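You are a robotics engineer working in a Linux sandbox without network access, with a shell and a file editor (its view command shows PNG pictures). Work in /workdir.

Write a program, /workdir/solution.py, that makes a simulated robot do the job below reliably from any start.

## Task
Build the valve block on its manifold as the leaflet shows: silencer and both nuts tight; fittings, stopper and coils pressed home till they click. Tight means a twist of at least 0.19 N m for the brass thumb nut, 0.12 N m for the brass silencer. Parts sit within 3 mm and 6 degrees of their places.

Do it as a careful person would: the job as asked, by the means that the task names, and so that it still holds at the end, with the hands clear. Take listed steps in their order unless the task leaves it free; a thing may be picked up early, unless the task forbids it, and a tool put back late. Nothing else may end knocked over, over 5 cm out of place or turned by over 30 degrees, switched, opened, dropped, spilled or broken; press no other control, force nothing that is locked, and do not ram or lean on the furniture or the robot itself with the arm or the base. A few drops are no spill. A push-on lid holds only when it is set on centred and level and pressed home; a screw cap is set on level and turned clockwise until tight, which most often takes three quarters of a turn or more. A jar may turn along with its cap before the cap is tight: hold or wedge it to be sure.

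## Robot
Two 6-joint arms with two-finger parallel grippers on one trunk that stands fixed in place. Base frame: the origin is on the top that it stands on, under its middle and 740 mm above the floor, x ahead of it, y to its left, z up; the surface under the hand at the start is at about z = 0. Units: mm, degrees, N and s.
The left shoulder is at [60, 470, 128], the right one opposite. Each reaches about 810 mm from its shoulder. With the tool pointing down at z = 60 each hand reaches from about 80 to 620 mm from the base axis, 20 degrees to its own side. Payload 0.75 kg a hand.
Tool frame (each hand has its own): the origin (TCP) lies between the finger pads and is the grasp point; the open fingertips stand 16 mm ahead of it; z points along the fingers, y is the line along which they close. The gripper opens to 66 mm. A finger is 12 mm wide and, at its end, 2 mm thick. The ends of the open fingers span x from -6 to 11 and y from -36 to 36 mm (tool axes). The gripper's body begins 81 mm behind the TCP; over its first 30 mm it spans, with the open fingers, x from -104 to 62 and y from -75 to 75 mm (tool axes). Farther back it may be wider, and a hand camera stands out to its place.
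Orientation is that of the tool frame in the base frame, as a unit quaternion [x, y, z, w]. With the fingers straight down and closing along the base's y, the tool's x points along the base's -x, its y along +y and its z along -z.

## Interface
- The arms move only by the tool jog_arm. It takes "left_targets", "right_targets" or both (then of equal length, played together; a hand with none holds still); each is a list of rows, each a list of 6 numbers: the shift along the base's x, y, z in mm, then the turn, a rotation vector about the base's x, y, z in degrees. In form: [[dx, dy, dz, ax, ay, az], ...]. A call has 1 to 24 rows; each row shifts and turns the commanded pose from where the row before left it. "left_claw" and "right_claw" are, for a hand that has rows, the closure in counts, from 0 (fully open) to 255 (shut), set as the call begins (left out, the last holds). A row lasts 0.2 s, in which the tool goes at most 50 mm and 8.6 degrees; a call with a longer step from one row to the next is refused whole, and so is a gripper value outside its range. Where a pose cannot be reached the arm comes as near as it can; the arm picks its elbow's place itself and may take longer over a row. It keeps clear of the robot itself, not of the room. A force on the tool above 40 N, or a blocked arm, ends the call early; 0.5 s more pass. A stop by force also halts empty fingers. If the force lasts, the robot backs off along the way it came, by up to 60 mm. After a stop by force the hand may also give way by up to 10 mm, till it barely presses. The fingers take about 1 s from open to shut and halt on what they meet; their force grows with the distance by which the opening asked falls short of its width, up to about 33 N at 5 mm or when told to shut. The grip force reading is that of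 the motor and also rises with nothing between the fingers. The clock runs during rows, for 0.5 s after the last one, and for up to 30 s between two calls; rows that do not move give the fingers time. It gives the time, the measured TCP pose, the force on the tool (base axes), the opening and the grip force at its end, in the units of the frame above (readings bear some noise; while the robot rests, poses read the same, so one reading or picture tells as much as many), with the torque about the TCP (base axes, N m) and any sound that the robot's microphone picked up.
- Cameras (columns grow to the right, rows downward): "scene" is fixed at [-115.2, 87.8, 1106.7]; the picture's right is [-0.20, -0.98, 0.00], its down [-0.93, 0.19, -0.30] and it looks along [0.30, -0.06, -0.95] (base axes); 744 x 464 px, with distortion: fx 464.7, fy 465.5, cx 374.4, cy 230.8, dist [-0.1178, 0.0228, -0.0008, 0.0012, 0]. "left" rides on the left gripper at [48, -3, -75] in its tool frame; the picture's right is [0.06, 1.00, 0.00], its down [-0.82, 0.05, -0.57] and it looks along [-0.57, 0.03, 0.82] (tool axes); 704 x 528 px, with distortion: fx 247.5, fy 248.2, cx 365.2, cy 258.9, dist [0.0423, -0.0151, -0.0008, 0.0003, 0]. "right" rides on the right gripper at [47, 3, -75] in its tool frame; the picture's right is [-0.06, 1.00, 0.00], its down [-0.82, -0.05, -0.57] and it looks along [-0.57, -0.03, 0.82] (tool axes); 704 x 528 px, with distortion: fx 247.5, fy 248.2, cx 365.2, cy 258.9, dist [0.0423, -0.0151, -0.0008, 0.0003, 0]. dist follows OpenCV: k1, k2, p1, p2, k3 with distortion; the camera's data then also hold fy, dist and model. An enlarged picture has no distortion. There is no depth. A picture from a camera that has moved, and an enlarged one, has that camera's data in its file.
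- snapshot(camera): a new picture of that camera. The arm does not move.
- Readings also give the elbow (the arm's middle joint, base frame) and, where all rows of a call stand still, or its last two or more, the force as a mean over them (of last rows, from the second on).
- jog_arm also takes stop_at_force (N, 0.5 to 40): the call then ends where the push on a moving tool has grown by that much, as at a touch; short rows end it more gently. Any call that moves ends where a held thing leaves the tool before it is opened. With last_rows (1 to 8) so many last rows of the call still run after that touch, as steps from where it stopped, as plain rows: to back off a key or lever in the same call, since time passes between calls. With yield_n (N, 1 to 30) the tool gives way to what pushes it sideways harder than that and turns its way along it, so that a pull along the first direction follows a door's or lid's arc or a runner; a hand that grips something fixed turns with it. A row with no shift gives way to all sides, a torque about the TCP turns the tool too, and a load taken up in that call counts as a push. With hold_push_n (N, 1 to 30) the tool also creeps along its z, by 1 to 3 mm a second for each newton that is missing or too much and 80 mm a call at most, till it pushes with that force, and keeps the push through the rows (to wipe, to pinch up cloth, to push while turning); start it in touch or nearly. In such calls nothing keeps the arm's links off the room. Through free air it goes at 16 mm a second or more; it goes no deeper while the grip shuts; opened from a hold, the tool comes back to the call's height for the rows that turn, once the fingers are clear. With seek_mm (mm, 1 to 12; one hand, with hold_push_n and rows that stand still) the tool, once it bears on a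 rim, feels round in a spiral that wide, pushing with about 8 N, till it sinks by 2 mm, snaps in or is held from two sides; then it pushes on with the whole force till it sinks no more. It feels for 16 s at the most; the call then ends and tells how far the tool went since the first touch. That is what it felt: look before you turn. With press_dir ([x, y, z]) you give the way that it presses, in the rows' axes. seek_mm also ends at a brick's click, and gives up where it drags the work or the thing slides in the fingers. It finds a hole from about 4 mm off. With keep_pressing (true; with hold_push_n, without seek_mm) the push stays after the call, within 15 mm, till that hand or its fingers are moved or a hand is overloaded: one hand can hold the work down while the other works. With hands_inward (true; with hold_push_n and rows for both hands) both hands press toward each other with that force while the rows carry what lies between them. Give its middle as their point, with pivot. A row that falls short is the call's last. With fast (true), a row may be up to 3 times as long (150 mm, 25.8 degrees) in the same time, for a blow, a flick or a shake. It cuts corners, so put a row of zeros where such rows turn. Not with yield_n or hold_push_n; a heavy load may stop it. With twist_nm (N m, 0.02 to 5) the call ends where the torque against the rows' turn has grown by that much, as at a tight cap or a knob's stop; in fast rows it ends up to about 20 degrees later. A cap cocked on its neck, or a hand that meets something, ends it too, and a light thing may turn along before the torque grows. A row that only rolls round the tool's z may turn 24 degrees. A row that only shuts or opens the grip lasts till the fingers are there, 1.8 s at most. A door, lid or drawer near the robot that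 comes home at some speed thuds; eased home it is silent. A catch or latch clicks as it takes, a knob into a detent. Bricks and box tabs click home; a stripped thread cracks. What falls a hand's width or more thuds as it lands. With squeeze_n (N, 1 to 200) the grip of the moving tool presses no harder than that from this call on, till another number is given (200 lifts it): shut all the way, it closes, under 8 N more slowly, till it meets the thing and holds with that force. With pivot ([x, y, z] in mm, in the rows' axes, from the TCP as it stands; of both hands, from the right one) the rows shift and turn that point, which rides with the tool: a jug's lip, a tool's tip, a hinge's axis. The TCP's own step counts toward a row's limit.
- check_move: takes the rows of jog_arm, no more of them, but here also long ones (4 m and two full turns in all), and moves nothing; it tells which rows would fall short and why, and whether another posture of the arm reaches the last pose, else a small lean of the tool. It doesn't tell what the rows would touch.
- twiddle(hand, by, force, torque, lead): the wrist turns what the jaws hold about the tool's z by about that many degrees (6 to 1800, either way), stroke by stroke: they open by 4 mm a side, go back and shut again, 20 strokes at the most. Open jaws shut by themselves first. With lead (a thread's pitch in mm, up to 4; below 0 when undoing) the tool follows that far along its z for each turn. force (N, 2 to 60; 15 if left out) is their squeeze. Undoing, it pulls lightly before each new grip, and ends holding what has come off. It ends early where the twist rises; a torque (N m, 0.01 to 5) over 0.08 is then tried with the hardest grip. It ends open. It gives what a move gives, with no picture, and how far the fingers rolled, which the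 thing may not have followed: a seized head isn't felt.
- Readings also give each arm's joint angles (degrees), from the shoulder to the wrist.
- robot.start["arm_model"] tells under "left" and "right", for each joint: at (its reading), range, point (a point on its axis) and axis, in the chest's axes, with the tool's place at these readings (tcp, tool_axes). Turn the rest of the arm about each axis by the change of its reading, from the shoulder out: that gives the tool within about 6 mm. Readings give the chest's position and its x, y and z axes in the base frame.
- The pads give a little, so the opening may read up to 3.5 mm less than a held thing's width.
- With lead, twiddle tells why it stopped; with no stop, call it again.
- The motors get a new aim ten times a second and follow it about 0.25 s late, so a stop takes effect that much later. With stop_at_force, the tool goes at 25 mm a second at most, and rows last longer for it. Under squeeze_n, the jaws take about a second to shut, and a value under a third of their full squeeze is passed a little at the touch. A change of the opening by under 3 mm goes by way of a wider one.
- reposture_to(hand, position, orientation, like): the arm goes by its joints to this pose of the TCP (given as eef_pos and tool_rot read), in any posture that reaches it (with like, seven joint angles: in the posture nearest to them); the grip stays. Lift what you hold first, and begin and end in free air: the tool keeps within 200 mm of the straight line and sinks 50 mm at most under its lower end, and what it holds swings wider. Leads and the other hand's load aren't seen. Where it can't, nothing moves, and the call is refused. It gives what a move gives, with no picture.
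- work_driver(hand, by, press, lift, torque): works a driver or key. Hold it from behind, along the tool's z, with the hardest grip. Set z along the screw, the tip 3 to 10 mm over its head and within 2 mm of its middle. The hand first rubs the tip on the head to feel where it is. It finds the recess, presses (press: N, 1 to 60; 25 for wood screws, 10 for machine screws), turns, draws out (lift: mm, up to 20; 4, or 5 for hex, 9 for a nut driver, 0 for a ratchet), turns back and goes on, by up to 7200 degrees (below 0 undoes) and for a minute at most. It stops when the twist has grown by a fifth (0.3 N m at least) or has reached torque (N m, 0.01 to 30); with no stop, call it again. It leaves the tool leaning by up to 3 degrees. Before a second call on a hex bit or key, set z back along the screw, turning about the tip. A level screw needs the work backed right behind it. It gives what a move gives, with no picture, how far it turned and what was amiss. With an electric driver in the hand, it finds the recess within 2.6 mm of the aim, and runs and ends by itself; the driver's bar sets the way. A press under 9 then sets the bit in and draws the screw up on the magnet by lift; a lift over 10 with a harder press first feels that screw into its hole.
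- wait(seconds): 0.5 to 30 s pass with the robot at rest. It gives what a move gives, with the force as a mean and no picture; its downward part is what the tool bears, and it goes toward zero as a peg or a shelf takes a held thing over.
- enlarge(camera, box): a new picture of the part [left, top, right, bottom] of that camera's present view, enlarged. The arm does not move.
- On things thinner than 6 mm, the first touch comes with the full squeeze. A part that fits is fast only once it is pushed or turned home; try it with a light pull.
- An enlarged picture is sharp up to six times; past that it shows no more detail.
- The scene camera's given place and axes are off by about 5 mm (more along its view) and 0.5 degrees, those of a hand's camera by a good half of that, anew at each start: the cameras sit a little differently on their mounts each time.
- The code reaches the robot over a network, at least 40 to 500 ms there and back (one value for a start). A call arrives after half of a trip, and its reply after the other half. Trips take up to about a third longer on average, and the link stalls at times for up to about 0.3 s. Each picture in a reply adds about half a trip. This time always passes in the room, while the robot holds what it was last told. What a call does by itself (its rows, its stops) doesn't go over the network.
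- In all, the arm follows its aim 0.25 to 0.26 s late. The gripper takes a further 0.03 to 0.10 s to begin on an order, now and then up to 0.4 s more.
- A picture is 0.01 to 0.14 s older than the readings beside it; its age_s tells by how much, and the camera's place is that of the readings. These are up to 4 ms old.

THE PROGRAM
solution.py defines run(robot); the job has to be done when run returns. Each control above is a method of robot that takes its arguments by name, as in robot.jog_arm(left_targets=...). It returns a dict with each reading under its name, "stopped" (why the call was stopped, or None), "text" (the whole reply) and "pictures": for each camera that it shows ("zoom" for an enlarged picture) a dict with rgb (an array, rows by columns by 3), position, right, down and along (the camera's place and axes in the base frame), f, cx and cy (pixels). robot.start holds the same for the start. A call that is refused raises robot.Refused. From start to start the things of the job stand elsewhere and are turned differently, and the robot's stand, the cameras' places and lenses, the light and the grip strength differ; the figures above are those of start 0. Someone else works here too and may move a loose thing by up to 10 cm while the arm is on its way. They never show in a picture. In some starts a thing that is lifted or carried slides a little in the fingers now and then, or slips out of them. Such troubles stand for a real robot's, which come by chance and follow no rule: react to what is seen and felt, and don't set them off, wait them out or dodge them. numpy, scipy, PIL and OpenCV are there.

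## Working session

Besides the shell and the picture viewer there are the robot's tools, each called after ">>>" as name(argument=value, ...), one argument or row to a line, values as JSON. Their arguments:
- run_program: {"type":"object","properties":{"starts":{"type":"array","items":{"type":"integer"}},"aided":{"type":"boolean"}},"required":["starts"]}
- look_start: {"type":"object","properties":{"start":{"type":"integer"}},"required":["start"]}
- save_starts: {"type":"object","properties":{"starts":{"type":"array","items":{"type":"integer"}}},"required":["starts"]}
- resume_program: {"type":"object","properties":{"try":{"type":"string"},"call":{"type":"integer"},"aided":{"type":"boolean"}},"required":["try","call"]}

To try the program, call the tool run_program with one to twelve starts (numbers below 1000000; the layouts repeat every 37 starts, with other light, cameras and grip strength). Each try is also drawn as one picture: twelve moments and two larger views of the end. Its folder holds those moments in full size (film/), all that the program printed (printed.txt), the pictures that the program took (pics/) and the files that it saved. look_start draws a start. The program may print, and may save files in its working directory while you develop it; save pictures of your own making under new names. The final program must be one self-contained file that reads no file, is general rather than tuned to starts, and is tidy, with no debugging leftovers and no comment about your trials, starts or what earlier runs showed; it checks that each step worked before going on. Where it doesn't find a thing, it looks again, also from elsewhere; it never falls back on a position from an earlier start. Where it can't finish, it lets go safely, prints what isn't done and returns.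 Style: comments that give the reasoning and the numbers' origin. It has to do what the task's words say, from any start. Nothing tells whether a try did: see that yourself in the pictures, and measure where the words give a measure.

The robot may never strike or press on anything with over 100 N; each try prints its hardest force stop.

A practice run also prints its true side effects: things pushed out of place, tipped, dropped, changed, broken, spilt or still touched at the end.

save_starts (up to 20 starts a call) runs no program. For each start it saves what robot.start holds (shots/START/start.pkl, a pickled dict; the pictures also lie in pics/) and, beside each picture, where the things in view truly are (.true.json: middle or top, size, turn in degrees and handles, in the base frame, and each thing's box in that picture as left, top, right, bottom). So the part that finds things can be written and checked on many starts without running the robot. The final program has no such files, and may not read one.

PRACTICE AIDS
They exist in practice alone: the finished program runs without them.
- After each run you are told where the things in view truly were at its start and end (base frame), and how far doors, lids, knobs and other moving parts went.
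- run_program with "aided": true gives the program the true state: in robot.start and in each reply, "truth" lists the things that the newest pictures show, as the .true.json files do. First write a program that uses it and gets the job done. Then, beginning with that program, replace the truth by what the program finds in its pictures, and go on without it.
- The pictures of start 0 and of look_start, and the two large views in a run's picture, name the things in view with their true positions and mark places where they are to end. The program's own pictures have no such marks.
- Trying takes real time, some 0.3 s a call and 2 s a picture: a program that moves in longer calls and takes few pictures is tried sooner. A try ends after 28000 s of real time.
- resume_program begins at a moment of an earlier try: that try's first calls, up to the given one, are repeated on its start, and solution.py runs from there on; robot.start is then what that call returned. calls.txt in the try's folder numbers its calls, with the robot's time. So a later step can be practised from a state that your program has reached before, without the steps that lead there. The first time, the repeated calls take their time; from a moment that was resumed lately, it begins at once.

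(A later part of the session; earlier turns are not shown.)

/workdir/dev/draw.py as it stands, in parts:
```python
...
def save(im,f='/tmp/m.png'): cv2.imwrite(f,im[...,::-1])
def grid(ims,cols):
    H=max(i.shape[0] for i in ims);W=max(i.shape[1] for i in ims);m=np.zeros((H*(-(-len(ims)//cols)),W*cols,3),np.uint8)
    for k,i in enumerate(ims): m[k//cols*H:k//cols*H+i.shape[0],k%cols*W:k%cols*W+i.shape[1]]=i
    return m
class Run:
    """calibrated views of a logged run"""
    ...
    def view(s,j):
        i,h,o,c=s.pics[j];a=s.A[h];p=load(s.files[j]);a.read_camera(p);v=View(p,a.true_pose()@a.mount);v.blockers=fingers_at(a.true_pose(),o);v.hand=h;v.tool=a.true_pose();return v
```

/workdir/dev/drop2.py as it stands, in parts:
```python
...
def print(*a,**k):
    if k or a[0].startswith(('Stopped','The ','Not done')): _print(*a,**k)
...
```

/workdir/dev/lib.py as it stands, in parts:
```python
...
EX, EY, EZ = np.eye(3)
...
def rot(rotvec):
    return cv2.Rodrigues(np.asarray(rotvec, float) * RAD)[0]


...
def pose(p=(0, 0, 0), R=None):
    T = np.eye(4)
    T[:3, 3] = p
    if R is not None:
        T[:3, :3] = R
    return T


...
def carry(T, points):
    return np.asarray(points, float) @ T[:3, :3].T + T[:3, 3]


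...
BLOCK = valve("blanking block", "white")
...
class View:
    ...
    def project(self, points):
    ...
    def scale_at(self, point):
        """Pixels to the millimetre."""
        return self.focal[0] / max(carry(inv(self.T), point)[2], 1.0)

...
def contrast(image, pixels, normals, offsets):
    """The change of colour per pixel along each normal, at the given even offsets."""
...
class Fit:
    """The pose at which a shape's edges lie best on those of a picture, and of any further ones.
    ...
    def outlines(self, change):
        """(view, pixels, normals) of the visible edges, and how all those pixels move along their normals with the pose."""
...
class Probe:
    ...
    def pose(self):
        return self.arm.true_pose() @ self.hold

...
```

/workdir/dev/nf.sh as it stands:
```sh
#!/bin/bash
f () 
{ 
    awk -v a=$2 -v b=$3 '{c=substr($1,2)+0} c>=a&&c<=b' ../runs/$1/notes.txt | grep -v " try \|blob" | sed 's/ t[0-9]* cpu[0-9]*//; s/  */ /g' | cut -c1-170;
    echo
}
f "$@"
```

```bash
cd /workdir; sed -n 1,130p src/c_shapes.py
```

```text
# ----------------------------------------------------------------------------------------------
# Shapes, as unions of convex solids. Sizes were measured in enlarged pictures.
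# ----------------------------------------------------------------------------------------------

def ring(radius, z, count, x=0.0, y=0.0):
    a = (np.arange(count) + 0.5) * 2 * np.pi / count
    return np.c_[x + radius * np.cos(a), y + radius * np.sin(a), np.full(count, float(z))]


def ring_edge(radius, z, spacing, x=0.0, y=0.0):
    """Points of a level circle, and its direction at each."""
    points = ring(radius, z, max(10, int(2 * np.pi * radius / spacing)), x, y)
    return points, np.cross(EZ, unit(points - (x, y, z)))


def straight_edge(a, b, spacing):
    count = max(2, int(norm(b - a) / spacing))
    return a + (b - a) * (np.arange(count)[:, None] + 0.5) / count, np.tile(unit(b - a), (count, 1))


class Solid:
    """A convex solid, kept as its corners and its faces' planes."""

    def __init__(self, corners, colour=None):
        self.corners, self.colour = np.array(corners, float), colour
        self.planes = np.unique(ConvexHull(self.corners).equations.round(5), axis=0)
        self.middle, self.low, self.high = self.corners.mean(0), self.corners.min(0), self.corners.max(0)
        self.radius = np.linalg.norm(self.corners - self.middle, axis=1).max()

    def distance(self, points):
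        """How far points lie outside (exact before a face, too small before an edge)."""
        return (points @ self.planes[:, :3].T + self.planes[:, 3]).max(-1)

    def crossing(self, points, ends, grow=0.0):
        """The shares of the ways from points to ends at which they enter the solid and leave it; reversed for a miss."""
        start = points @ self.planes[:, :3].T + self.planes[:, 3] - grow
        rate = ends @ self.planes[:, :3].T + self.planes[:, 3] - grow - start
        rate = np.where(abs(rate) < 1e-9, 1e-9, rate)
        cut = -start / rate
        return np.where(rate < 0, cut, 0).max(1, initial=0), np.where(rate > 0, cut, 1).min(1, initial=1)

    def hides(self, points, eye, grow):
        """Whether the solid, grown by so much, lies between each point and the eye."""
        return np.less(*self.crossing(points, eye, grow))

    def edges(self, eye, spacing):
        return []


class Box(Solid):
    def __init__(self, x, y, z, colour=None):
        super().__init__(list(itertools.product(x, y, z)), colour)
        self.ends = np.array([x, y, z], float)

    def edges(self, eye, spacing):
        facing = np.c_[eye < self.ends[:, 0], eye > self.ends[:, 1]]
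        found = []
        for along, i, j in itertools.product(range(3), (0, 1), (0, 1)):
            first, second = (along + 1) % 3, (along + 2) % 3
            if facing[first, i] or facing[second, j]:
                ends = np.zeros((2, 3))
                ends[:, along], ends[:, first], ends[:, second] = self.ends[along], self.ends[first, i], self.ends[second, j]
                found.append(straight_edge(*ends, spacing))
        return found

    def surface(self, spacing):
        grid = np.stack(np.meshgrid(*[np.linspace(a, b, int((b - a) / spacing) + 2) for a, b in self.ends]), -1)
        grid = grid.reshape(-1, 3)
        return grid[self.distance(grid) > -1e-6]


class Round(Solid):
    """An upright cylinder or cone."""

    def __init__(self, radius, z, colour=None, top_radius=None, x=0.0, y=0.0):
        self.radii, self.z, self.at = (radius, top_radius or radius), z, (x, y)
        super().__init__(np.vstack([ring(r, h, 20, x, y) for r, h in zip(self.radii, z)]), colour)

    def edges(self, eye, spacing):
        found = [ring_edge(r, h, spacing, *self.at) for r, h in zip(self.radii, self.z)]
        # The sides' outline lies where a plane through the eye touches the cone.
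        away = eye[:2] - self.at
        widening = (self.radii[1] - self.radii[0]) / (self.z[1] - self.z[0])
        share = (self.radii[0] + widening * (eye[2] - self.z[0])) / max(norm(away), 1e-6)
        for sign in (-1, 1) if abs(share) < 0.9 else ():
            a = heading(away) * RAD + sign * np.arccos(share)
            ends = [vec(self.at[0] + r * np.cos(a), self.at[1] + r * np.sin(a), h) for r, h in zip(self.radii, self.z)]
            found.append(straight_edge(*ends, spacing))
        return found

    def surface(self, spacing):
        count = int((self.z[1] - self.z[0]) / spacing) + 2
        rings = [ring_edge(r, h, spacing, *self.at)[0]
                 for r, h in zip(np.linspace(*self.radii, count), np.linspace(*self.z, count))]
        return np.vstack(rings + [[[*self.at, h] for h in self.z]])


class Shape:
    """Solids and the circles (x, y, z, radius) that show on them. Upright, it stands on z = 0."""

    def __init__(self, solids, circles=(), spacing=4.0):
        self.solids, self.circles = solids, circles
        self.corners = np.vstack([s.corners for s in solids])
        self.middle = (self.corners.min(0) + self.corners.max(0)) / 2
        self.radius = np.linalg.norm(self.corners - self.middle, axis=1).max()
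        self.height = self.corners[:, 2].max()
        self.skin = np.vstack([s.surface(spacing) for s in solids])
        self.colours = sorted({s.colour for s in solids} - {None})

    def bottom(self, T):
        return carry(T, self.corners)[:, 2].min()

    def top(self):
        """The height of the face over its origin."""
        return max(solid.high[2] for solid in self.solids if solid.distance(EZ * solid.middle[2]) < 0)

    def resting(self, R):
        """The pose, turned by R, that rests on z = 0 with its middle over the origin."""
        return pose((*-(R @ self.middle)[:2], -(self.corners @ R[2]).min()), R)

    def edges(self, eye, spacing):
        """Points and directions of the edges that an eye sees, all in the shape's own frame."""
        found = [edge for solid in self.solids for edge in solid.edges(eye, spacing)]
        found += [ring_edge(r, z, spacing * 0.7, x, y) for x, y, z, r in self.circles]
        points, directions = (np.vstack(part) for part in zip(*found))
        seen = ~np.any([solid.hides(points, eye, -0.2) for solid in self.solids], 0)
        return points[seen], directions[seen]
```

```bash
cd /workdir/dev; cat > blk.py <<'E'
from draw import *
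cases=[('033_start302',630,(137.7,-222.5,10.2),90),('033_start302',657,(108.4,-223.3,10.5),90),('033_start303',552,(258,148.3,10.2),-77),('033_start303',568,(259.1,147.9,11.4),-77),('033_start303',562,(259.1,147.9,11.4),-77),('033_start303',570,(259.1,147.9,11.4),-77)]
ims=[]
for r,c,p,h in cases:
    R=Run(r);j=max(j for j,q in enumerate(R.pics) if q[0]<=c);v=R.view(j)
    z=rot(EZ*h)@EX
    best=None
    for x in (np.cross(EZ,z),-np.cross(EZ,z)):
        T=pose(p,np.c_[x,np.cross(z,x),z])
        f=Fit(v,BLOCK.shape,T,(2.5,2.5,1.5,1,1,2))
        if best is None or f.support>best.support: best=f
    f=best;print(r,c,f.support,f.count,f.T[:3,3])
    m=carry(f.T,BLOCK.shape.middle);s=v.scale_at(m)*38;cc=v.project(m);k=340/s
    W=np.array([[k,0,340-k*cc[0]],[0,k,230-k*cc[1]]])
    im=cv2.warpAffine(v.rgb,W,(680,460),flags=cv2.INTER_CUBIC)
    outl,sl=f.outlines(f.change);_,px,nr=outl[0]
    off=np.arange(-2.5,2.51,.5);st=contrast(v.light,px,nr,off);se=contrast(v.smooth,px,nr,off);st*=se.max(1,keepdims=True)/(st.max(1,keepdims=True)+1e-6)
    pk=2+st[:,2:-2].argmax(1);rows=np.arange(len(px));top=st[rows,pk];ok=(top>3)&(top>=np.maximum(st[rows,pk-2],st[rows,pk+2]));near=abs(off[pk])<=1
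    for q,o,n,t in zip(px,ok,near,top):
        u=W@np.r_[q,1];cv2.circle(im,(int(u[0]),int(u[1])),2,(0,255,0) if o and n else (255,0,0) if t<=3 else (255,200,0),-1)
    ims.append(im)
save(grid(ims,2))
E
python3 blk.py
```

```text
033_start302 630 0.6622073578595318 299 [ 137.35 -222.09   12.46]
033_start302 657 0.6968325791855203 221 [ 108.21 -222.86   11.97]
033_start303 552 0.6026666666666667 375 [257.9  148.26  10.02]
033_start303 568 0.6798780487804879 328 [259.17 148.04  11.75]
033_start303 562 0.7142857142857143 161 [260.27 149.21  11.27]
033_start303 570 0.6802721088435374 147 [260.41 149.11  11.18]
```

View /tmp/m.png

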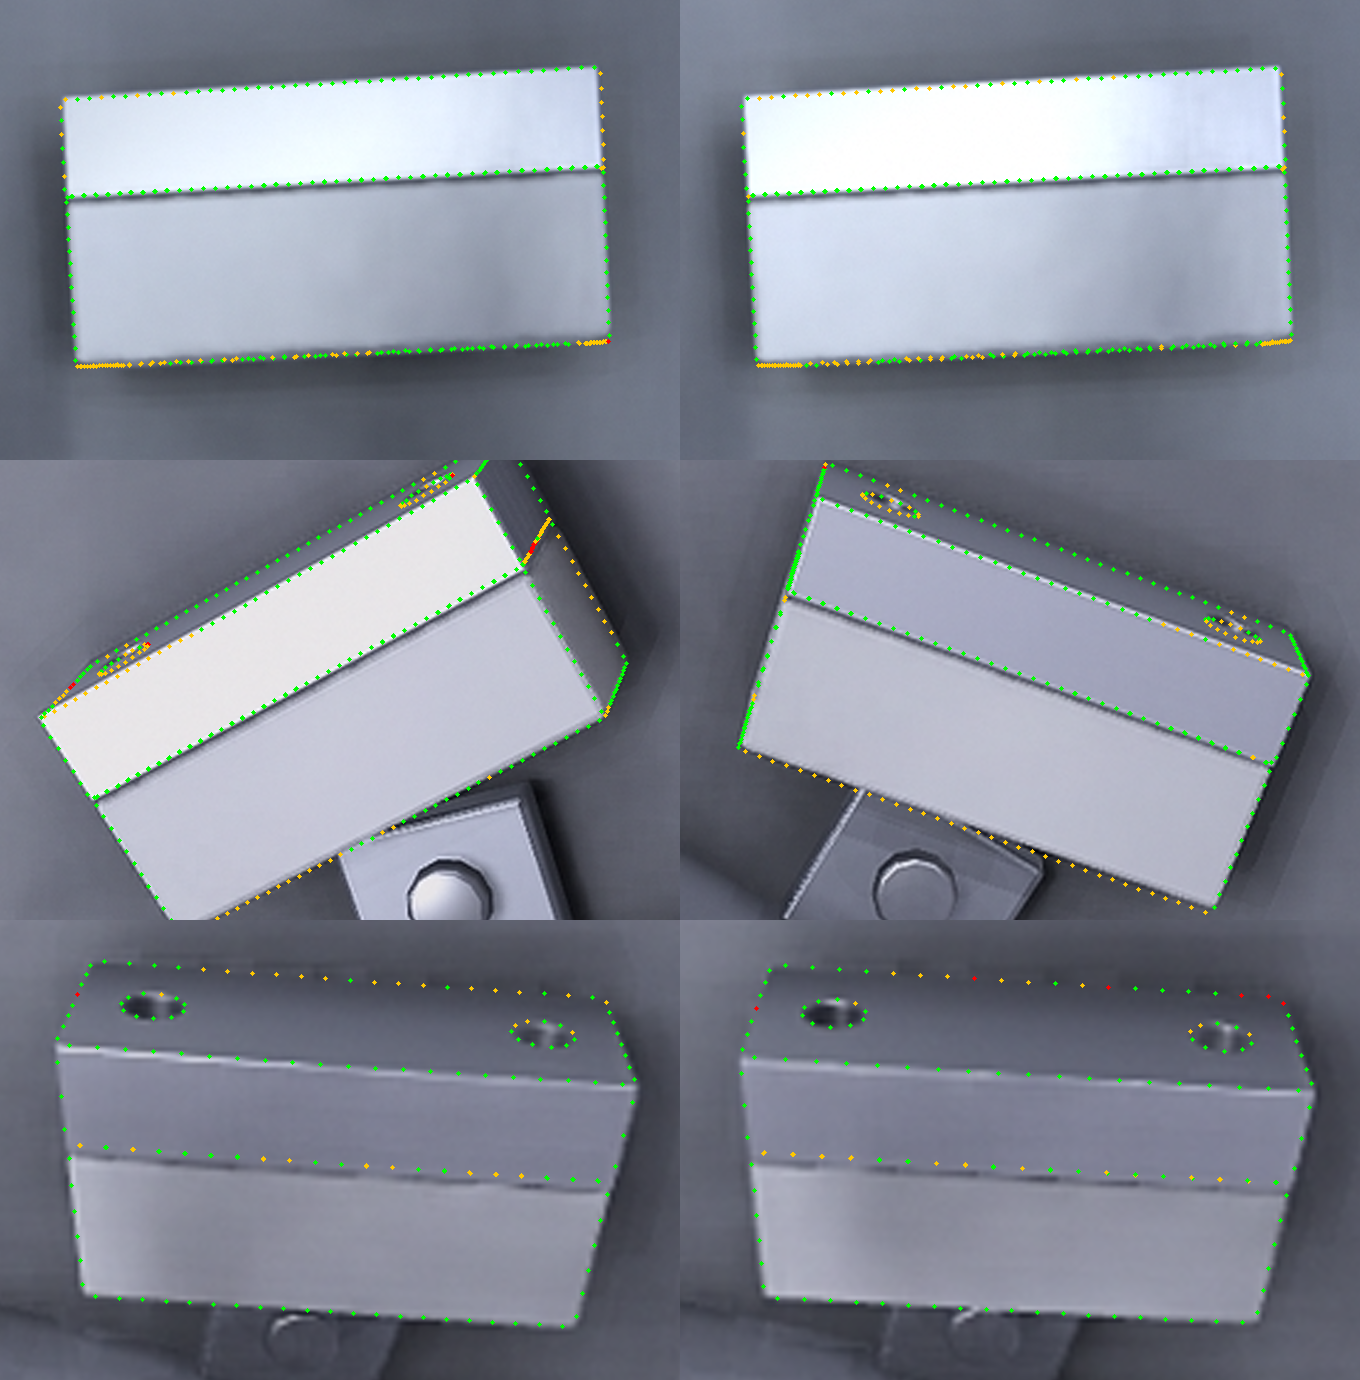

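```bash
cd /workdir/dev; ./nf.sh 033_start301 477 583 | grep -v pinpoint; ./nf.sh 033_start307 451 540| grep -v pinpoint;  ./nf.sh 033_start311 428 574| grep -v pinpoint; ./nf.sh 033_start305 678 735| grep -v pinpoint
```

```text
c477 DROP blanking block @(-75.2 281.7 35.2 h-56 t1)
c479 TROUBLE the blanking block slipped out of the fingers
c489 == blanking block blanking block @(370.6 214.4 9.3 h-163 t90) left lean 55.00 w 56 cost 54.64 @(170.0 -150.0 0.0 h150 t0)
c496 gripped blanking block [-1.28 -0.97 0.04] 55.40 33.00
c499 in hand blanking block 0.81 458 [ 1.03 -0.03 0.76 -0.34 12.72 -0.26] 55.40
c503 in hand blanking block 0.85 221 [-0.76 -0.12 -0.93 0.01 -6.75 0.25] 55.40
c508 set down blanking block [ 0.63 3.27 -0.2 0.53 0.02 -0.18]
c512 == blanking block blanking block @(163.6 -128.6 10.9 h60 t90) right lean 55.00 w 56 cost 54.42 @(230.0 -90.0 0.0 h-60 t0)
c520 gripped blanking block [ 1.3 -1.89 -0.81] 55.20 32.50
c524 in hand blanking block 0.71 319 [ 0.43 -0.68 -0.54 -0.51 4.33 0.2 ] 55.20
c528 in hand blanking block 0.88 218 [ 0.82 -0.12 -0.87 0.31 0.35 0.14] 55.20
c533 set down blanking block [ 0.46 1.16 2.51 -0.33 -0.07 -0.17]
c537 == blanking block blanking block @(237.5 -70.9 10.9 h120 t90) right lean 55.00 w 56 cost 54.64 @(230.0 -90.0 0.0 h-60 t0)
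c540 TROUBLE the blanking block does not lie as it seemed to
c543 == blanking block blanking block @(223.0 -60.5 23.6 h30 t90) right lean 90.00 w 22 cost 77.94 @(242.0 -127.0 27.9 h150 t90)
c546 TROUBLE the blanking block does not lie as it seemed to
c549 == blanking block blanking block @(237.8 -71.4 9.2 h120 t90) right lean 55.00 w 56 cost 54.63 @(230.0 -90.0 0.0 h-60 t0)
c555 gripped blanking block [ 0.27 -0.55 -1.16] 55.10 32.90
c559 in hand blanking block 0.79 322 [ 1.97 -1.51 -3.05 0.1 7.73 -0.06] 55.10
c563 in hand blanking block 0.69 275 [ -0.81 -0.67 -1.39 0.46 -10.26 0.36] 55.10
c569 set down blanking block [-0.41 1.52 5.57 0.09 -0.05 -0.11]
c574 in hand blanking block 0.82 320 [ 0.48 -0.02 1.72 -0.02 5.4 0.14] 55.10
c579 set down blanking block [0.97 2.72 1.13 0.46 0.37 0.21]
c583 == blanking block blanking block @(201.0 -146.9 0.0 h-150 t0) right lean 0.00 w 56 cost 5.16 home

c451 DROP blanking block @(-195.4 293.2 32.2 h-178 t90)
c453 TROUBLE the blanking block slipped out of the fingers
c476 == blanking block blanking block @(161.9 282.9 11.4 h-177 t90) left lean 55.00 w 56 cost 56.09 @(200.0 60.0 0.0 h-120 t0)
c483 gripped blanking block [ 0.66 -0.93 -0.23] 55.60 23.40
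c488 in hand blanking block 0.75 432 [ 0.67 1.18 2.27 0.18 12.4 0.02] 55.60
c491 in hand blanking block 0.88 275 [-0.56 0.15 1.98 0.53 0.12 0.1 ] 55.60
c496 set down blanking block [ 2.03 0.28 0.57 0.52 0.15 -0.17]
c500 == blanking block blanking block @(189.9 54.6 10.9 h30 t90) right lean 90.00 w 56 cost 89.74 @(368.0 -233.1 10.9 h-30 t90)
c508 gripped blanking block [ 0.86 -0.32 -1.72] 55.30 23.50
c511 in hand blanking block 0.70 342 [ 0.28 -0.61 0.25 0.2 -0.29 0.15] 55.30
c516 set down blanking block [-1.48 -1.77 2.03 -0.8 0.74 0.16]
c520 == blanking block blanking block @(366.2 -235.3 10.9 h-30 t90) right lean 40.00 w 56 cost 55.98 @(200.0 -150.0 0.0 h30 t0)
c527 gripped blanking block [-0.37 0.26 -1.88] 55.00 23.90
c531 in hand blanking block 0.91 159 [ 0.3 0.63 -3.11 -0.28 3.65 -0.05] 55.00
c536 set down blanking block [-1.17 1.02 2.4 -0.35 0.05 0.1 ]
c540 == blanking block blanking block @(198.8 -148.9 0.0 h30 t0) right lean 0.00 w 56 cost 5.33 home

c428 DROP blanking block @(98.1 104.2 8.5 h-111 t13)
c430 TROUBLE the blanking block slipped out of the fingers
c440 == blanking block blanking block @(475.7 83.1 8.7 h-20 t91) left lean 100.00 w 56 cost 94.37 @(133.1 192.0 10.9 h-60 t90)
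c446 gripped blanking block [-0.4 -0.13 -1.87] 55.60 26.80
c449 in hand blanking block 0.73 403 [-1.62 0.42 0.07 -0. 0.62 -0.25] 55.40
c454 set down blanking block [-0.16 0.78 0.98 0.54 0.12 0.12]
c458 == blanking block blanking block @(132.4 193.1 10.9 h-60 t90) left lean 55.00 w 56 cost 54.19 @(170.0 -60.0 0.0 h150 t0)
c464 gripped blanking block [-0.18 0.26 -0.57] 55.10 26.70
c469 in hand blanking block 0.76 297 [ 1.41 1.28 -2.54 -0.08 8.04 0.21] 55.10
c477 in hand blanking block 0.89 223 [-0.48 -0.92 6.67 0.26 5.64 0.2 ] 55.10
c482 set down blanking block [-0.78 -1.29 -0.12 0.04 0.33 -0.04]
c506 == blanking block blanking block @(180.4 -55.4 10.9 h-150 t90) right lean 90.00 w 56 cost 88.43 @(410.0 -226.1 10.9 h-90 t90)
c515 gripped blanking block [-0.56 0.73 -0.38] 55.30 26.70
c519 in hand blanking block 0.82 372 [-0.29 1.26 -0.82 0.71 -1.49 0.74] 55.30
c524 set down blanking block [ 0.99 -1.09 0.17 -0.21 0.03 -0.02]
c528 == blanking block blanking block @(410.9 -227.2 10.9 h-90 t90) right lean 55.00 w 56 cost 55.01 @(200.0 -30.0 0.0 h-60 t0)
c535 gripped blanking block [-1.05 0.86 -0. ] 55.60 26.60
c539 in hand blanking block 0.79 325 [-0.1 1.66 -1.37 0.25 9.97 0.13] 55.40
c543 in hand blanking block 0.89 211 [-1.32 -0.52 4.63 0.45 0.56 0.18] 55.80
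c548 set down blanking block [-0.4 0.14 -0.47 -0.33 0.03 0.07]
c554 == blanking block blanking block @(192.5 -47.9 10.9 h-60 t90) right lean 40.00 w 56 cost 60.85 @(200.0 -30.0 0.0 h120 t0)
c561 gripped blanking block [-0.35 -0.26 -0.99] 55.20 26.50
c565 in hand blanking block 0.95 161 [-0.94 0.53 1.1 -0.52 5.89 -0.17] 55.20
c570 set down blanking block [-1.38 0.01 -0.66 -0.49 0.27 0.35]
c574 == blanking block blanking block @(198.4 -30.0 0.0 h120 t0) right lean 0.00 w 56 cost 5.14 home

c678 DROP yellow valve @(-46.4 125.9 107.1 h63 t2)
c680 TROUBLE the yellow valve slipped out of the fingers
c690 == yellow valve yellow valve @(311.4 159.5 9.6 h-150 t90) left lean 55.00 w 56 cost 52.33 @(170.0 -150.0 0.0 h150 t0)
c698 gripped yellow valve [-0.48 0.39 0.49] 55.70 22.70
c701 in hand yellow valve 0.57 373 [ 0.49 -0.42 -0.61 -0.6 5.33 -0.56] 55.70
c705 in hand yellow valve 0.78 252 [ 0.03 0.22 -0.05 0.64 -0.76 0.55] 55.70
c710 set down yellow valve [ 0.58 -1.84 1.63 -0.02 -0.08 -0. ]
c714 == yellow valve yellow valve @(182.2 -142.0 10.9 h120 t90) right lean 45.00 w 56 cost 58.63 @(470.0 -120.0 0.0 h0 t0)
c722 gripped yellow valve [ 0.51 -0.39 -0.26] 55.20 23.00
c726 in hand yellow valve 0.94 432 [-0.43 0.21 -0.34 -0.16 -0.54 -0.45] 55.20
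c731 set down yellow valve [-1.03 -0.76 -0.52 -0.29 -0.08 0.34]
c735 == yellow valve yellow valve @(469.0 -120.7 0.0 h0 t0) right lean 0.00 w 22 cost 2.53 home
```

```bash
cd /workdir; cat src/e_cell.py
```

```text
# ----------------------------------------------------------------------------------------------
# The work cell: what stands where, and how a hand gets about and looks
# ----------------------------------------------------------------------------------------------

class Thing:
    def __init__(self, name, shape, T):
        self.name, self.shape, self.T = name, shape, T

    def middle(self):
        return carry(self.T, self.shape.middle)


class Part(Thing):
    """A loose part, until it has a seat. proof is how well it fitted in one view, up to 2; endless once it was seen from all sides."""

    def __init__(self, kind, T, proof):
        super().__init__(kind.name, kind.shape, T)
        self.kind, self.seat, self.proof = kind, None, proof
        self.error = np.zeros(3)  # by how much the hand that last looked at it in its seat saw it displaced
        self.fitted = None  # its pose in that look, if it could be made out

    def askew(self):
        """Whether it lies on the work or leans on something."""
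        ups = (np.array(self.kind.rests)[:, None] @ self.kind.spins)[..., 2, :3]
        return self.shape.bottom(self.T) > DECK - 4 or (ups @ self.T[2, :3]).max() < np.cos(10 * RAD)


def bodies_of(things):
    return [(solid, thing.T) for thing in things for solid in thing.shape.solids]


def lowest_of(bodies):
    return min(carry(T, solid.corners)[:, 2].min() for solid, T in bodies)


class Room:
    """The things to keep clear of, as a cloud of points on their skins; only those over the height above."""

    def __init__(self, things, above):
        self.clouds = [carry(thing.T, thing.shape.skin) for thing in things]
        self.clouds = [cloud[cloud[:, 2] > above] for cloud in self.clouds]
        self.clouds = [cloud for cloud in self.clouds if len(cloud)]
        self.low, self.high = (np.array([end(cloud, 0) for cloud in self.clouds]) for end in (np.min, np.max))

    def clearance(self, T, opening, load=(), cap=30.0, floor=0.0):
        """The least gap, up to cap, round a hand at T and its load of (solid, pose in the tool).

        Fingers and load are measured against a table of the height floor.
        """
        low = fingers_at(T, opening) + [(solid, T @ place) for solid, place in load]
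        high = [(box, T) for box in HAND_BODY]
        gap = min(cap, lowest_of(low) - floor, lowest_of(high))
        for solid, at in low + high:
            corners = carry(at, solid.corners)
            low, high = corners.min(0) - max(gap, 0), corners.max(0) + max(gap, 0)
            for k in np.flatnonzero(((self.high > low) & (self.low < high)).all(1)):
                points = self.clouds[k]
                for axis in (2, 1, 0):
                    points = points[(points[:, axis] > low[axis]) & (points[:, axis] < high[axis])]
                gap = solid.distance(carry(inv(at), points)).min(initial=gap)
        return gap


class Cell:
    def __init__(self, robot):
        self.robot = robot
        self.arms = [Arm(robot, hand) for hand in ("left", "right")]
        self.things = [Thing("mast", MAST, MAST_POSE), Thing("mast's foot", MAST_FOOT, np.eye(4))]
        self.things += [Thing("arm base", ARM_BASE, pose((*arm.chain.shoulder[:2], 0))) for arm in self.arms]
        self.manifold = None
        self.sightings = []

    def room(self, part, T=None):
        """The room round a part. Given its pose, what it stands on is left out: fingertips may come close to that."""
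        return Room([thing for thing in self.things if thing is not part], -1.0 if T is None else part.shape.bottom(T) + 2)

    # Getting about

    def raised(self, arm, q, lift, pull):
        """q with the wrist so much higher and nearer to the shoulder, and the tool turned alike."""
        T, points, _ = arm.chain.forward(q)
        wrist = points[4] - arm.chain.shoulder
        height = wrist[2] + lift
        longest = arm.chain.upper + arm.chain.fore - 8
        radius = min(max(norm(wrist[:2]) - pull, min(norm(wrist[:2]), 260)), np.sqrt(max(longest ** 2 - height ** 2, 1)))
        found = arm.chain.solve(shifted(T, np.r_[unit(wrist[:2]) * radius, height] - wrist))
        return found if arm.margin(found) > 0 else q

    def toward_body(self, arm, tool):
        """The way to the mast or the arm's base, where the hand could meet one of them; else zero."""
        for axis, reach in ((np.zeros(3), 175), (arm.chain.shoulder, 245)):
            way = (axis - tool[:3, 3]) * (1, 1, 0)
            if norm(way) < reach:
                return unit(way)
        return np.zeros(3)

    def backed(self, arm, q, by):
        """q with the hand so much farther from the robot's body, if it is near that."""
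        tool = arm.true_pose(q)
        found = arm.joints_for(shifted(tool, (EZ / 4 - self.toward_body(arm, tool)) * by))
        return found if self.toward_body(arm, tool).any() and arm.margin(found) > 0 else q

    def route(self, arm, goal):
        """A path to the joint readings goal: the lowest of a few that keeps clear of everything."""
        room, load = self.room(arm.held), arm.load(np.eye(4))

        def gap(q):  # a part that has been moved may stand anywhere, and the tallest is 46 mm high
            return room.clearance(arm.true_pose(q), arm.opening, load, floor=35.0)

        ends = [(arm.true_pose(q)[:3, 3], gap(q)) for q in (arm.q, goal)]

        def spare(q):  # the gap asked for grows with the distance from a tight start or goal
            here = arm.true_pose(q)[:3, 3]
            return gap(q) - min(25, *[min(0.8 * end, end) - 1 + 0.15 * norm(here - point) for point, end in ends])

        def near_body(path):
            return any(self.toward_body(arm, arm.true_pose(q)).any() for q in path)

        best, detours = (-10, None), ((0, 0), (40, 0), (80, 0), (0, 60), (50, 80), (130, 40), (100, 160), (160, 260))
        for (lift, pull), back in itertools.product(detours, (0, 80) if near_body([arm.q, goal]) else (0,)):
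            first, last = self.backed(arm, arm.q, back), self.backed(arm, goal, back)
            stops = [arm.q, first, self.raised(arm, first, lift, pull), self.raised(arm, last, lift, pull), last, goal]
            stops = [arm.q] + [b for a, b in zip(stops, stops[1:-1]) if b is not a and b is not goal] + [goal]
            path = [q for a, b in zip(stops, stops[1:]) for q in arm.sweep(a, b, 20)]
            worst = min(map(spare, path))
            if worst > best[0] and near_body(path) and not arm.allows(stops[1:]):
                worst = min(worst, 0) - 6
            if worst > best[0]:
                best = (worst, stops)
            if worst >= 0:
                break
        if not best[1]:
            raise Trouble("no free way was found for the %s hand" % arm.hand)
        return [q for a, b in zip(best[1], best[1][1:]) for q in arm.sweep(a, b)]

    def other(self, arm):
        return self.arms[arm is self.arms[0]]

    def in_the_way(self, arm):
        """Whether the other hand is near the middle of the table."""
        return self.other(arm).true_pose()[1, 3] * arm.side > -330

    def travel(self, arm, goal):
        if self.in_the_way(arm):
            self.park(self.other(arm))
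        self.go(arm, goal)

    def go(self, arm, goal):
        if np.isnan(goal).any():
            raise Trouble("the %s arm is too short" % arm.hand)
        for _ in range(2):
            if arm.follow(self.route(arm, goal)):
                return
        raise Trouble("the %s arm was stopped on its way: %s" % (arm.hand, arm.why))

    def park(self, arm):
        self.go(arm, arm.joints_for(pose(arm.chain.shoulder * (1, 1, 0) + (260, 0, 230), DOWN)))

    # Looking

    def lens(self, arm, q, opening):
        """A view with no picture: what the hand's camera would take in at the readings q."""
        view = View(self.robot.start["pictures"][arm.hand], arm.true_pose(q) @ arm.mount)
        view.blockers = fingers_at(arm.true_pose(q), opening)
        return view

    def note(self, *values):  # note
        pass  # note
  # note
    def look(self, arm, points=None, zoom=6.0):
        """A picture from the hand's camera; given points, the part of it that holds them."""
        box = None
        if points is not None:
            lens = self.lens(arm, arm.q, arm.opening)
            pixels = np.clip(lens.project(points), 0, lens.size)
            size = lens.size * np.clip((np.ptp(pixels, axis=0) / lens.size).max(), 1 / zoom, 1)
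            corner = np.clip((pixels.min(0) + pixels.max(0) - size) / 2, 0, lens.size - size)
            if size[0] < 0.8 * lens.size[0]:
                box = [int(v) for v in np.r_[corner, corner + size]]
        if box:
            picture = self.robot.enlarge(camera=arm.hand, box=box)["pictures"]["zoom"]
        else:
            picture = self.robot.snapshot(camera=arm.hand)["pictures"][arm.hand]
        arm.read_camera(picture)
        view = View(picture, arm.true_pose() @ arm.mount)
        view.blockers = fingers_at(arm.true_pose(), arm.opening)
        return view

    def viewpoint(self, arm, target, distance, roll=0.0, lean=0.0, side=0.0):
        """Joint readings that show target just over the fingertips, or None.

        The hand is rolled from its arm's plane, and leans outward and sideways by about as much as
        asked: more outward where the arm is too short.
        """
        room, load = self.room(arm.held), arm.load(np.eye(4))
        outward = rot(EZ * heading(target - arm.chain.shoulder))
        sight = unit(vec(-0.15, 0, 1))
        for more, far in sorted(itertools.product((0, -10, 10, 20, 30, 40, 50), (0, 40, 80, 140)), key=lambda c: abs(c[0]) * 3 + c[1]):
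            R = outward @ rot((side, -min(lean + more, 55), 0)) @ rot(EZ * roll) @ DOWN
            T = pose(target - R @ (sight * (distance + far) + arm.mount[:3, 3]), R)
            q = arm.joints_for(T)
            if arm.margin(q) > 5 and room.clearance(T, arm.opening, load) >= 28:
                return q
        return None

    # Calibration

    def find_manifold(self, arm):
        """Look for the manifold from high up, from one place after another."""
        first = [self.manifold.middle()] if self.manifold else []
        for target in first + [vec(x, y * arm.side, DECK) for x, y in ((300, 0), (300, 130), (220, -100), (400, -100), (180, 100), (420, 120))]:
            goal = self.viewpoint(arm, target, 380, roll=-heading(target - arm.chain.shoulder))
            if goal is not None:
                self.travel(arm, goal)
                fit = find_manifold(self.look(arm))
                if fit.support > 0.7 and fit.count > 200:
                    return fit
        raise Trouble("the manifold was not found")

    def calibrate(self):
        """Find the joints' offsets, the cameras' mounts, the manifold and the leaflet."""
        wall = Thing("the room behind the manifold", Shape([Box((140, 300), (-300, 300), (-DECK, 300))], spacing=15.0), None)
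        overviews = []
        for arm in self.arms:
            fit = self.find_manifold(arm)
            overviews.append((arm, arm.q, fit.view))
            if not self.manifold:
                self.manifold = Thing("manifold", MANIFOLD, pose((*fit.T[:2, 3], DECK), rot(EZ * heading(fit.T[:3, 0]))))
                self.things += [self.manifold, wall]
            self.note_sighting(arm, fit)
            # Distance, roll, lean and side lean vary as widely as the job's own poses will.
            for distance, roll, lean, side in ((270, -10, 0, 0), (240, 100, 0, 0), (240, 50, 10, 22), (230, 0, 40, 0),
                                               (380, -30, 45, 0), (250, -70, 10, -20), (230, 40, -10, 0)):
                wall.T = self.manifold.T
                goal = self.viewpoint(arm, carry(wall.T, (-15, 35 * arm.side, 0)), distance, roll * arm.side, lean, side * arm.side)
                if goal is not None:
                    self.travel(arm, goal)
                    self.sight_manifold(arm, self.look(arm, carry(wall.T, MANIFOLD_FACE.corners * 1.25)), 7.0)
            if sum(seen[0] is arm for seen in self.sightings) < 4:
                raise Trouble("the %s camera saw the manifold too seldom to be trusted" % arm.hand)
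        self.find_leaflet(overviews, wall)

    def sight_manifold(self, arm, view, play):
        M = self.manifold.T
        fit = Fit(view, MANIFOLD_FACE, M, (play, play, play, 2, 2, 2), [(s, M) for s in MANIFOLD_PINS.solids],
                  facing(view, M, vec(-15, 0, 0)), 2.0)
        if fit.support > 0.65 and fit.count > 120:
            self.note_sighting(arm, fit)

    def find_leaflet(self, overviews, wall):
        """Put the leaflet's stand in the place of the wall that stood in for it, if it is found."""
        M = shifted(self.manifold.T, -EZ * DECK)
        for further in [None] + [(arm, y) for y in (0, 150, -150) for arm in self.arms]:
            if further:
                arm, y = further
                goal = self.viewpoint(arm, carry(M, (100, y, 0)), 400, 40 * arm.side, 20)
                if goal is None:
                    continue
                self.travel(arm, goal)
                view = self.look(arm)
                overviews = [(arm, arm.q, view)]
            for arm, q, view in overviews:
                view.T, view.blockers = arm.true_pose(q) @ arm.mount, fingers_at(arm.true_pose(q), OPEN)
            views, foot = [view for _, _, view in overviews], inv(LEAFLET_LEAN)
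            fits = [Fit(view, LEAFLET, M @ pose((x, y, 0)) @ LEAFLET_LEAN, (12, 12, 1, 0.2, 0.4, 3.5), pivot=foot)
                    for view in views for x in (170, 205, 240) for y in range(-105, 106, 30)]
            # The lines printed on it can pass for its rim in one view, but the paper must end at the rim.
            fit = max(fits, key=lambda fit: fit.support + np.mean([paper_ends(view, fit.T) for view in views]))
            self.note("leaflet", fit.support, fit.count, [round(paper_ends(view, fit.T), 2) for view in views], fit.T)
            if fit.support > 0.75 and fit.count > 70:
                self.things.remove(wall)
                self.things += [Thing("leaflet", STAND, fit.T), Thing("leaflet's foot", STAND_FOOT, fit.T @ inv(LEAFLET_LEAN))]
                return

    def note_sighting(self, arm, fit):
        """Add a view of the manifold, and fit everything to all views so far."""
        spread = np.linalg.inv(fit.sharpness + 1e-6 * np.eye(6)) + np.diag(vec(0.2, 0.2, 0.3, 0.06, 0.06, 0.05) ** 2)
        weight = np.linalg.inv(np.linalg.cholesky(spread))
        self.sightings.append((arm, arm.q, inv(fit.view.T) @ fit.T @ fit.pivot, fit.pivot, weight))
        # Per arm: six offsets, and the mount's error as the task gives it; then the manifold's place.
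        doubt = np.r_[np.tile(vec(2, 2, 2, 2.5, 2.5, 2.5, 3, 3, 3, 0.3, 0.3, 0.3), 2), 50, 50, 0.3, 10]

        def misfit(x):
            M = self.manifold.T @ pose(x[24:27], rot(EZ * x[27]))
            M[2, 3] = DECK + x[26]
            rows = []
            for who, q, seen, pivot, root in self.sightings:
                own = x[12 * self.arms.index(who):]
                camera = who.true_pose(q, own[:6]) @ altered(who.given_mount, own[6:12])
                miss = root @ change_between(camera @ seen, M @ pivot)
                rows.append(miss / (1 + miss @ miss / 40) ** 0.25)  # a bad view counts for less
            return np.r_[np.ravel(rows), x / doubt]

        guess = np.r_[np.ravel([np.r_[a.offset, change_between(a.given_mount, a.mount)] for a in self.arms]), np.zeros(4)]
        x = least_squares(misfit, guess, x_scale=doubt, method="lm", ftol=1e-3).x
        for who, own in zip(self.arms, x[:24].reshape(2, 12)):
            who.offset, who.mount = own[:6], altered(who.given_mount, own[6:])
        self.manifold.T = self.manifold.T @ pose((x[24], x[25], 0), rot(EZ * x[27]))
```

```bash
cd /workdir; sed -n 236,310p src/f_find.py; cd dev; ./nf.sh 033_start310 405 445; ./nf.sh 033_start309 118 130;  ./nf.sh 033_start304 441 505
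```

```text
        self.whole = (self.random.choice(kind.shape.skin, 70) - bulk.middle) * np.resize((1, 0.6), (70, 1))
        # Spots that all views allow. The lines of sight to those whose colour nothing known explains should meet the part.
        spots = self.random.uniform((*(centre[:2] - self.REACH), 0), (*(centre[:2] + self.REACH), 100), (200000, 3))
        chance = self.colour_at(spots) ** 6 * (self.gaps(spots) > 0)
        news = [view.lookup(image, spots) for view, image in zip(self.views, fresh)]
        self.spots = self.draw(spots, chance * (0.1 + np.mean(news, 0)), 2048)
        self.eyes = np.repeat([view.T[:3, 3] for view in self.views], 30, 0)
        self.sights = np.vstack([self.draw(spots, chance * new, 30) for new in news]) - self.eyes

    def draw(self, spots, chance, count):
        return self.random.choice(spots, count, p=(chance + 1e-9) / (chance + 1e-9).sum())

    def colour_at(self, points):
        return np.mean([view.lookup(image, points) for view, image in zip(self.views, self.maps)], 0)

    def gaps(self, points):
        cells = np.clip(points[..., :2] - self.corner, 0, 499).astype(int)
        return points[..., 2] - self.heights[cells[..., 1], cells[..., 0]]

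    def scores(self, middles, turns):
        """A part should have its colour all over and explain what is new; and it must neither sink into anything nor float."""
        coloured, whole = (middles[:, None] + points @ turns.transpose(0, 2, 1) for points in (self.coloured, self.whole))
        eyes, sights = (self.eyes - middles[:, None]) @ turns, self.sights @ turns + 1e-9
        enter, leave = ((side * np.sign(sights) * self.half - eyes) / sights for side in (-1, 1))
        explained, gaps = (enter.max(-1) < leave.min(-1)).mean(1), self.gaps(whole)
        return (0.7 * self.colour_at(coloured) - 2 * (gaps < -3)).mean(1) + 0.3 * explained - 0.3 * ramp(gaps.min(1), 3, 15)

    def breed(self):
        """Poses that fit the colours, the best first. In each round the better half go on, with twice the children each."""
        middles, count = self.spots, len(self.spots)
        turns = Rotation.random(count, self.random).as_matrix()
        for step in np.geomspace(6, 0.8, 12):
            steps = self.random.normal(size=(len(middles), count // len(middles), 6)) * step
            steps[:, 0] = 0
            spins = Rotation.from_rotvec((steps[..., 3:] / self.levers).reshape(-1, 3)).as_matrix().reshape(len(middles), -1, 3, 3)
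            middles, turns = middles[:, None] + steps[..., :3], turns[:, None] @ spins
            scores = self.scores(middles.reshape(-1, 3), turns.reshape(-1, 3, 3)).reshape(len(middles), -1)
            rows = np.argsort(-scores.max(1))[:max(64, len(middles) // 2)]
            middles, turns = middles[rows, scores.argmax(1)[rows]], turns[rows, scores.argmax(1)[rows]]
        return [pose(middle - turn @ self.middle, turn) for middle, turn in zip(middles, turns)]

    def guesses(self):
        """The best poses that differ. Colour hardly tells which way round a part lies, so each is also turned over."""
        shape, found = self.kind.shape, []
        flips = [pose(self.middle, rot(axis * 180)) @ pose(-self.middle) for axis in (np.zeros(3), EX, EY, EZ)]
        for T in [T @ flip for T in self.breed() for flip in flips]:
            skin = cKDTree(carry(T, shape.skin))
            if len(found) < 20 and all(skin.query(carry(other, shape.corners))[0].max() > 4 for other in found):
                found.append(T)
        return found

    def judge(self, T, spread):
        """(score, fit) for a guess that may be off by so many millimetres."""
        shape, angles = self.kind.shape, np.minimum(spread / self.levers / RAD, 15) * (1, 1, not self.kind.round)
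        near = [(solid, at) for solid, at in self.bodies if solid.distance(carry(inv(at) @ T, shape.middle)) < shape.radius + 50]
        fit = Fit(self.views[0], shape, T, (spread, spread, spread, *angles), near, grow=-0.5, further=self.views[1:])
        return fit.support * min(fit.count / 100, 1) + self.scores(carry(fit.T, self.middle)[None], fit.T[None, :3, :3])[0], fit

    def best(self):
        """(score, fit) of the likeliest pose."""
        firsts = sorted((self.judge(T, 2.5) for T in self.guesses()), key=lambda result: -result[0])
        return max(firsts[:1] + [self.judge(fit.T, 1.2) for _, fit in firsts[:4]], key=lambda result: result[0])


class Finder:
    """Keeps the cell's list of loose parts true to what the hands' cameras show."""

    CELL = 20.0

    def __init__(self, cell, stock):
        self.cell, self.stock = cell, stock  # stock: how many there are of each kind
        grid = np.meshgrid(*[np.arange(a + 25, b - 20, self.CELL) for a, b in TABLE.ends[:2]], [15.0])
        self.spots = np.stack(grid, -1).reshape(-1, 3)
        self.doubt = np.ones(len(self.spots))  # how much each spot still wants looking at
        self.greys = {}
c409 == green valve green valve @(193.3 415.8 0.6 h56 t0) left lean 15.00 w 56 cost 37.84 home
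c416 TROUBLE the left arm was stopped on its way: the pose is out of its reach
c431 == green valve green valve @(193.3 415.8 0.6 h56 t0) left lean 10.00 w 56 cost 43.61 home
c435 pinpoint green valve 0.80 0.89 @(193.0 416.5 0.7 h56 t0) [ 0.43 0.71 0.14 -0.08 0.05 0.01]
c437 TROUBLE the left arm was stopped: the pose is out of its reach

c120 in hand fitting 0.84 135 [-0.34 -0.38 -0.12 -0.22 -0.06 -0.01] 13.70
c120 sight 0.78 170 [-0.02 0.26 0.6 -0.12 0.31 0.01]
c122 centred [ 0.25 -0.17 11.94 -0.09 0.08 -0.07]
c124 felt True [-1.05 -2.02 1.96 -0.8 0.46 -0.1 ] tool [2.22 0.48 0.03] 0 [-0.6 -0.3 7.8]
c124 sunk [-1.05 -2.02 1.96 -0.8 0.46 -0.1 ]
c125 in hand fitting 0.76 168 [-0.55 0.02 -0.19 0.8 -7.09 0.09] 13.50
c125 before release [ 0.09 0.34 2.14 5.93 -2.18 -0.17]
c125 pressed False [ 0.09 0.34 2.14 5.93 -2.18 -0.17] 
c127 TROUBLE the right arm is too short
c130 in hand fitting 0.83 164 [ 0.04 -0.01 0.01 -0.02 -0. -0.01] 13.50

c441 study yellow valve 4 1.54 -0.56 0.73 919 @(310.6 18.2 40.1 h1 t43)
c441 == yellow valve yellow valve @(310.6 18.2 40.1 h1 t43) left lean 5.00 w 56 cost 25.31 home
c444 pinpoint yellow valve 0.68 0.39 @(309.7 19.3 40.3 h0 t43) [-0.74 1.2 0.16 -0.24 -0.24 -0.76]
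c447 gripped yellow valve [-0.5 0.56 -0.01] 55.30 29.20
c450 in hand yellow valve 0.74 404 [-0.38 0.8 1.68 -0.53 1.37 -0.76] 55.30
c450 sight 0.86 120 [-0.62 0.24 0.41 0.07 -0.03 -0.03]
c452 centred [ 0.37 -0.27 13.66 -0.17 0.1 0.15]
c454 felt True [-1.35 0.83 0.06 0.64 0.8 0.12] tool [-0.82 1.35 0.12] 0 [-0.8 0.9 4.9]
c454 sunk [-1.35 0.83 0.06 0.64 0.8 0.12]
c455 in hand yellow valve 0.73 355 [-0.42 0.1 0.73 -0.64 0.83 -0.23] 55.30
c455 before release [-0.88 1.07 -0.58 -0.16 1.34 0.42]
c455 pressed True [-0.88 1.07 -0.58 -0.16 1.34 0.42] 
c460 sight 0.89 75 [-0.66 0.27 0.21 -0.13 -0.1 -0.04]
c460 height yellow valve 0.88 507 0.00 [-0.21 0.4 0. -0.05 0.11 -0.04]
c460 == blanking block blanking block @(438.4 -41.1 -1.0 h43 t0) right lean 0.00 w 56 cost 7.04 home
c465 TROUBLE the blanking block is gone from its place
c468 == blanking block blanking block @(404.5 51.8 0.2 h14 t0) left lean 0.00 w 56 cost 6.47 home
c472 pinpoint blanking block 0.91 0.74 @(404.3 50.9 0.0 h14 t1) [-0.37 -0.66 -0.14 -0.51 -0.02 -0.82]
c475 gripped blanking block [ 1.32 -0.14 -0.59] 55.00 29.00
c477 DROP blanking block @(-2.4 -62.1 41.6 h180 t0)
c479 TROUBLE the blanking block slipped out of the fingers
c502 study blanking block 4 1.61 1.25 0.85 685 @(311.6 -28.7 33.9 h-178 t1)
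c502 == blanking block blanking block @(311.6 -28.7 33.9 h-178 t1) right lean 0.00 w 56 cost 5.21 home
```

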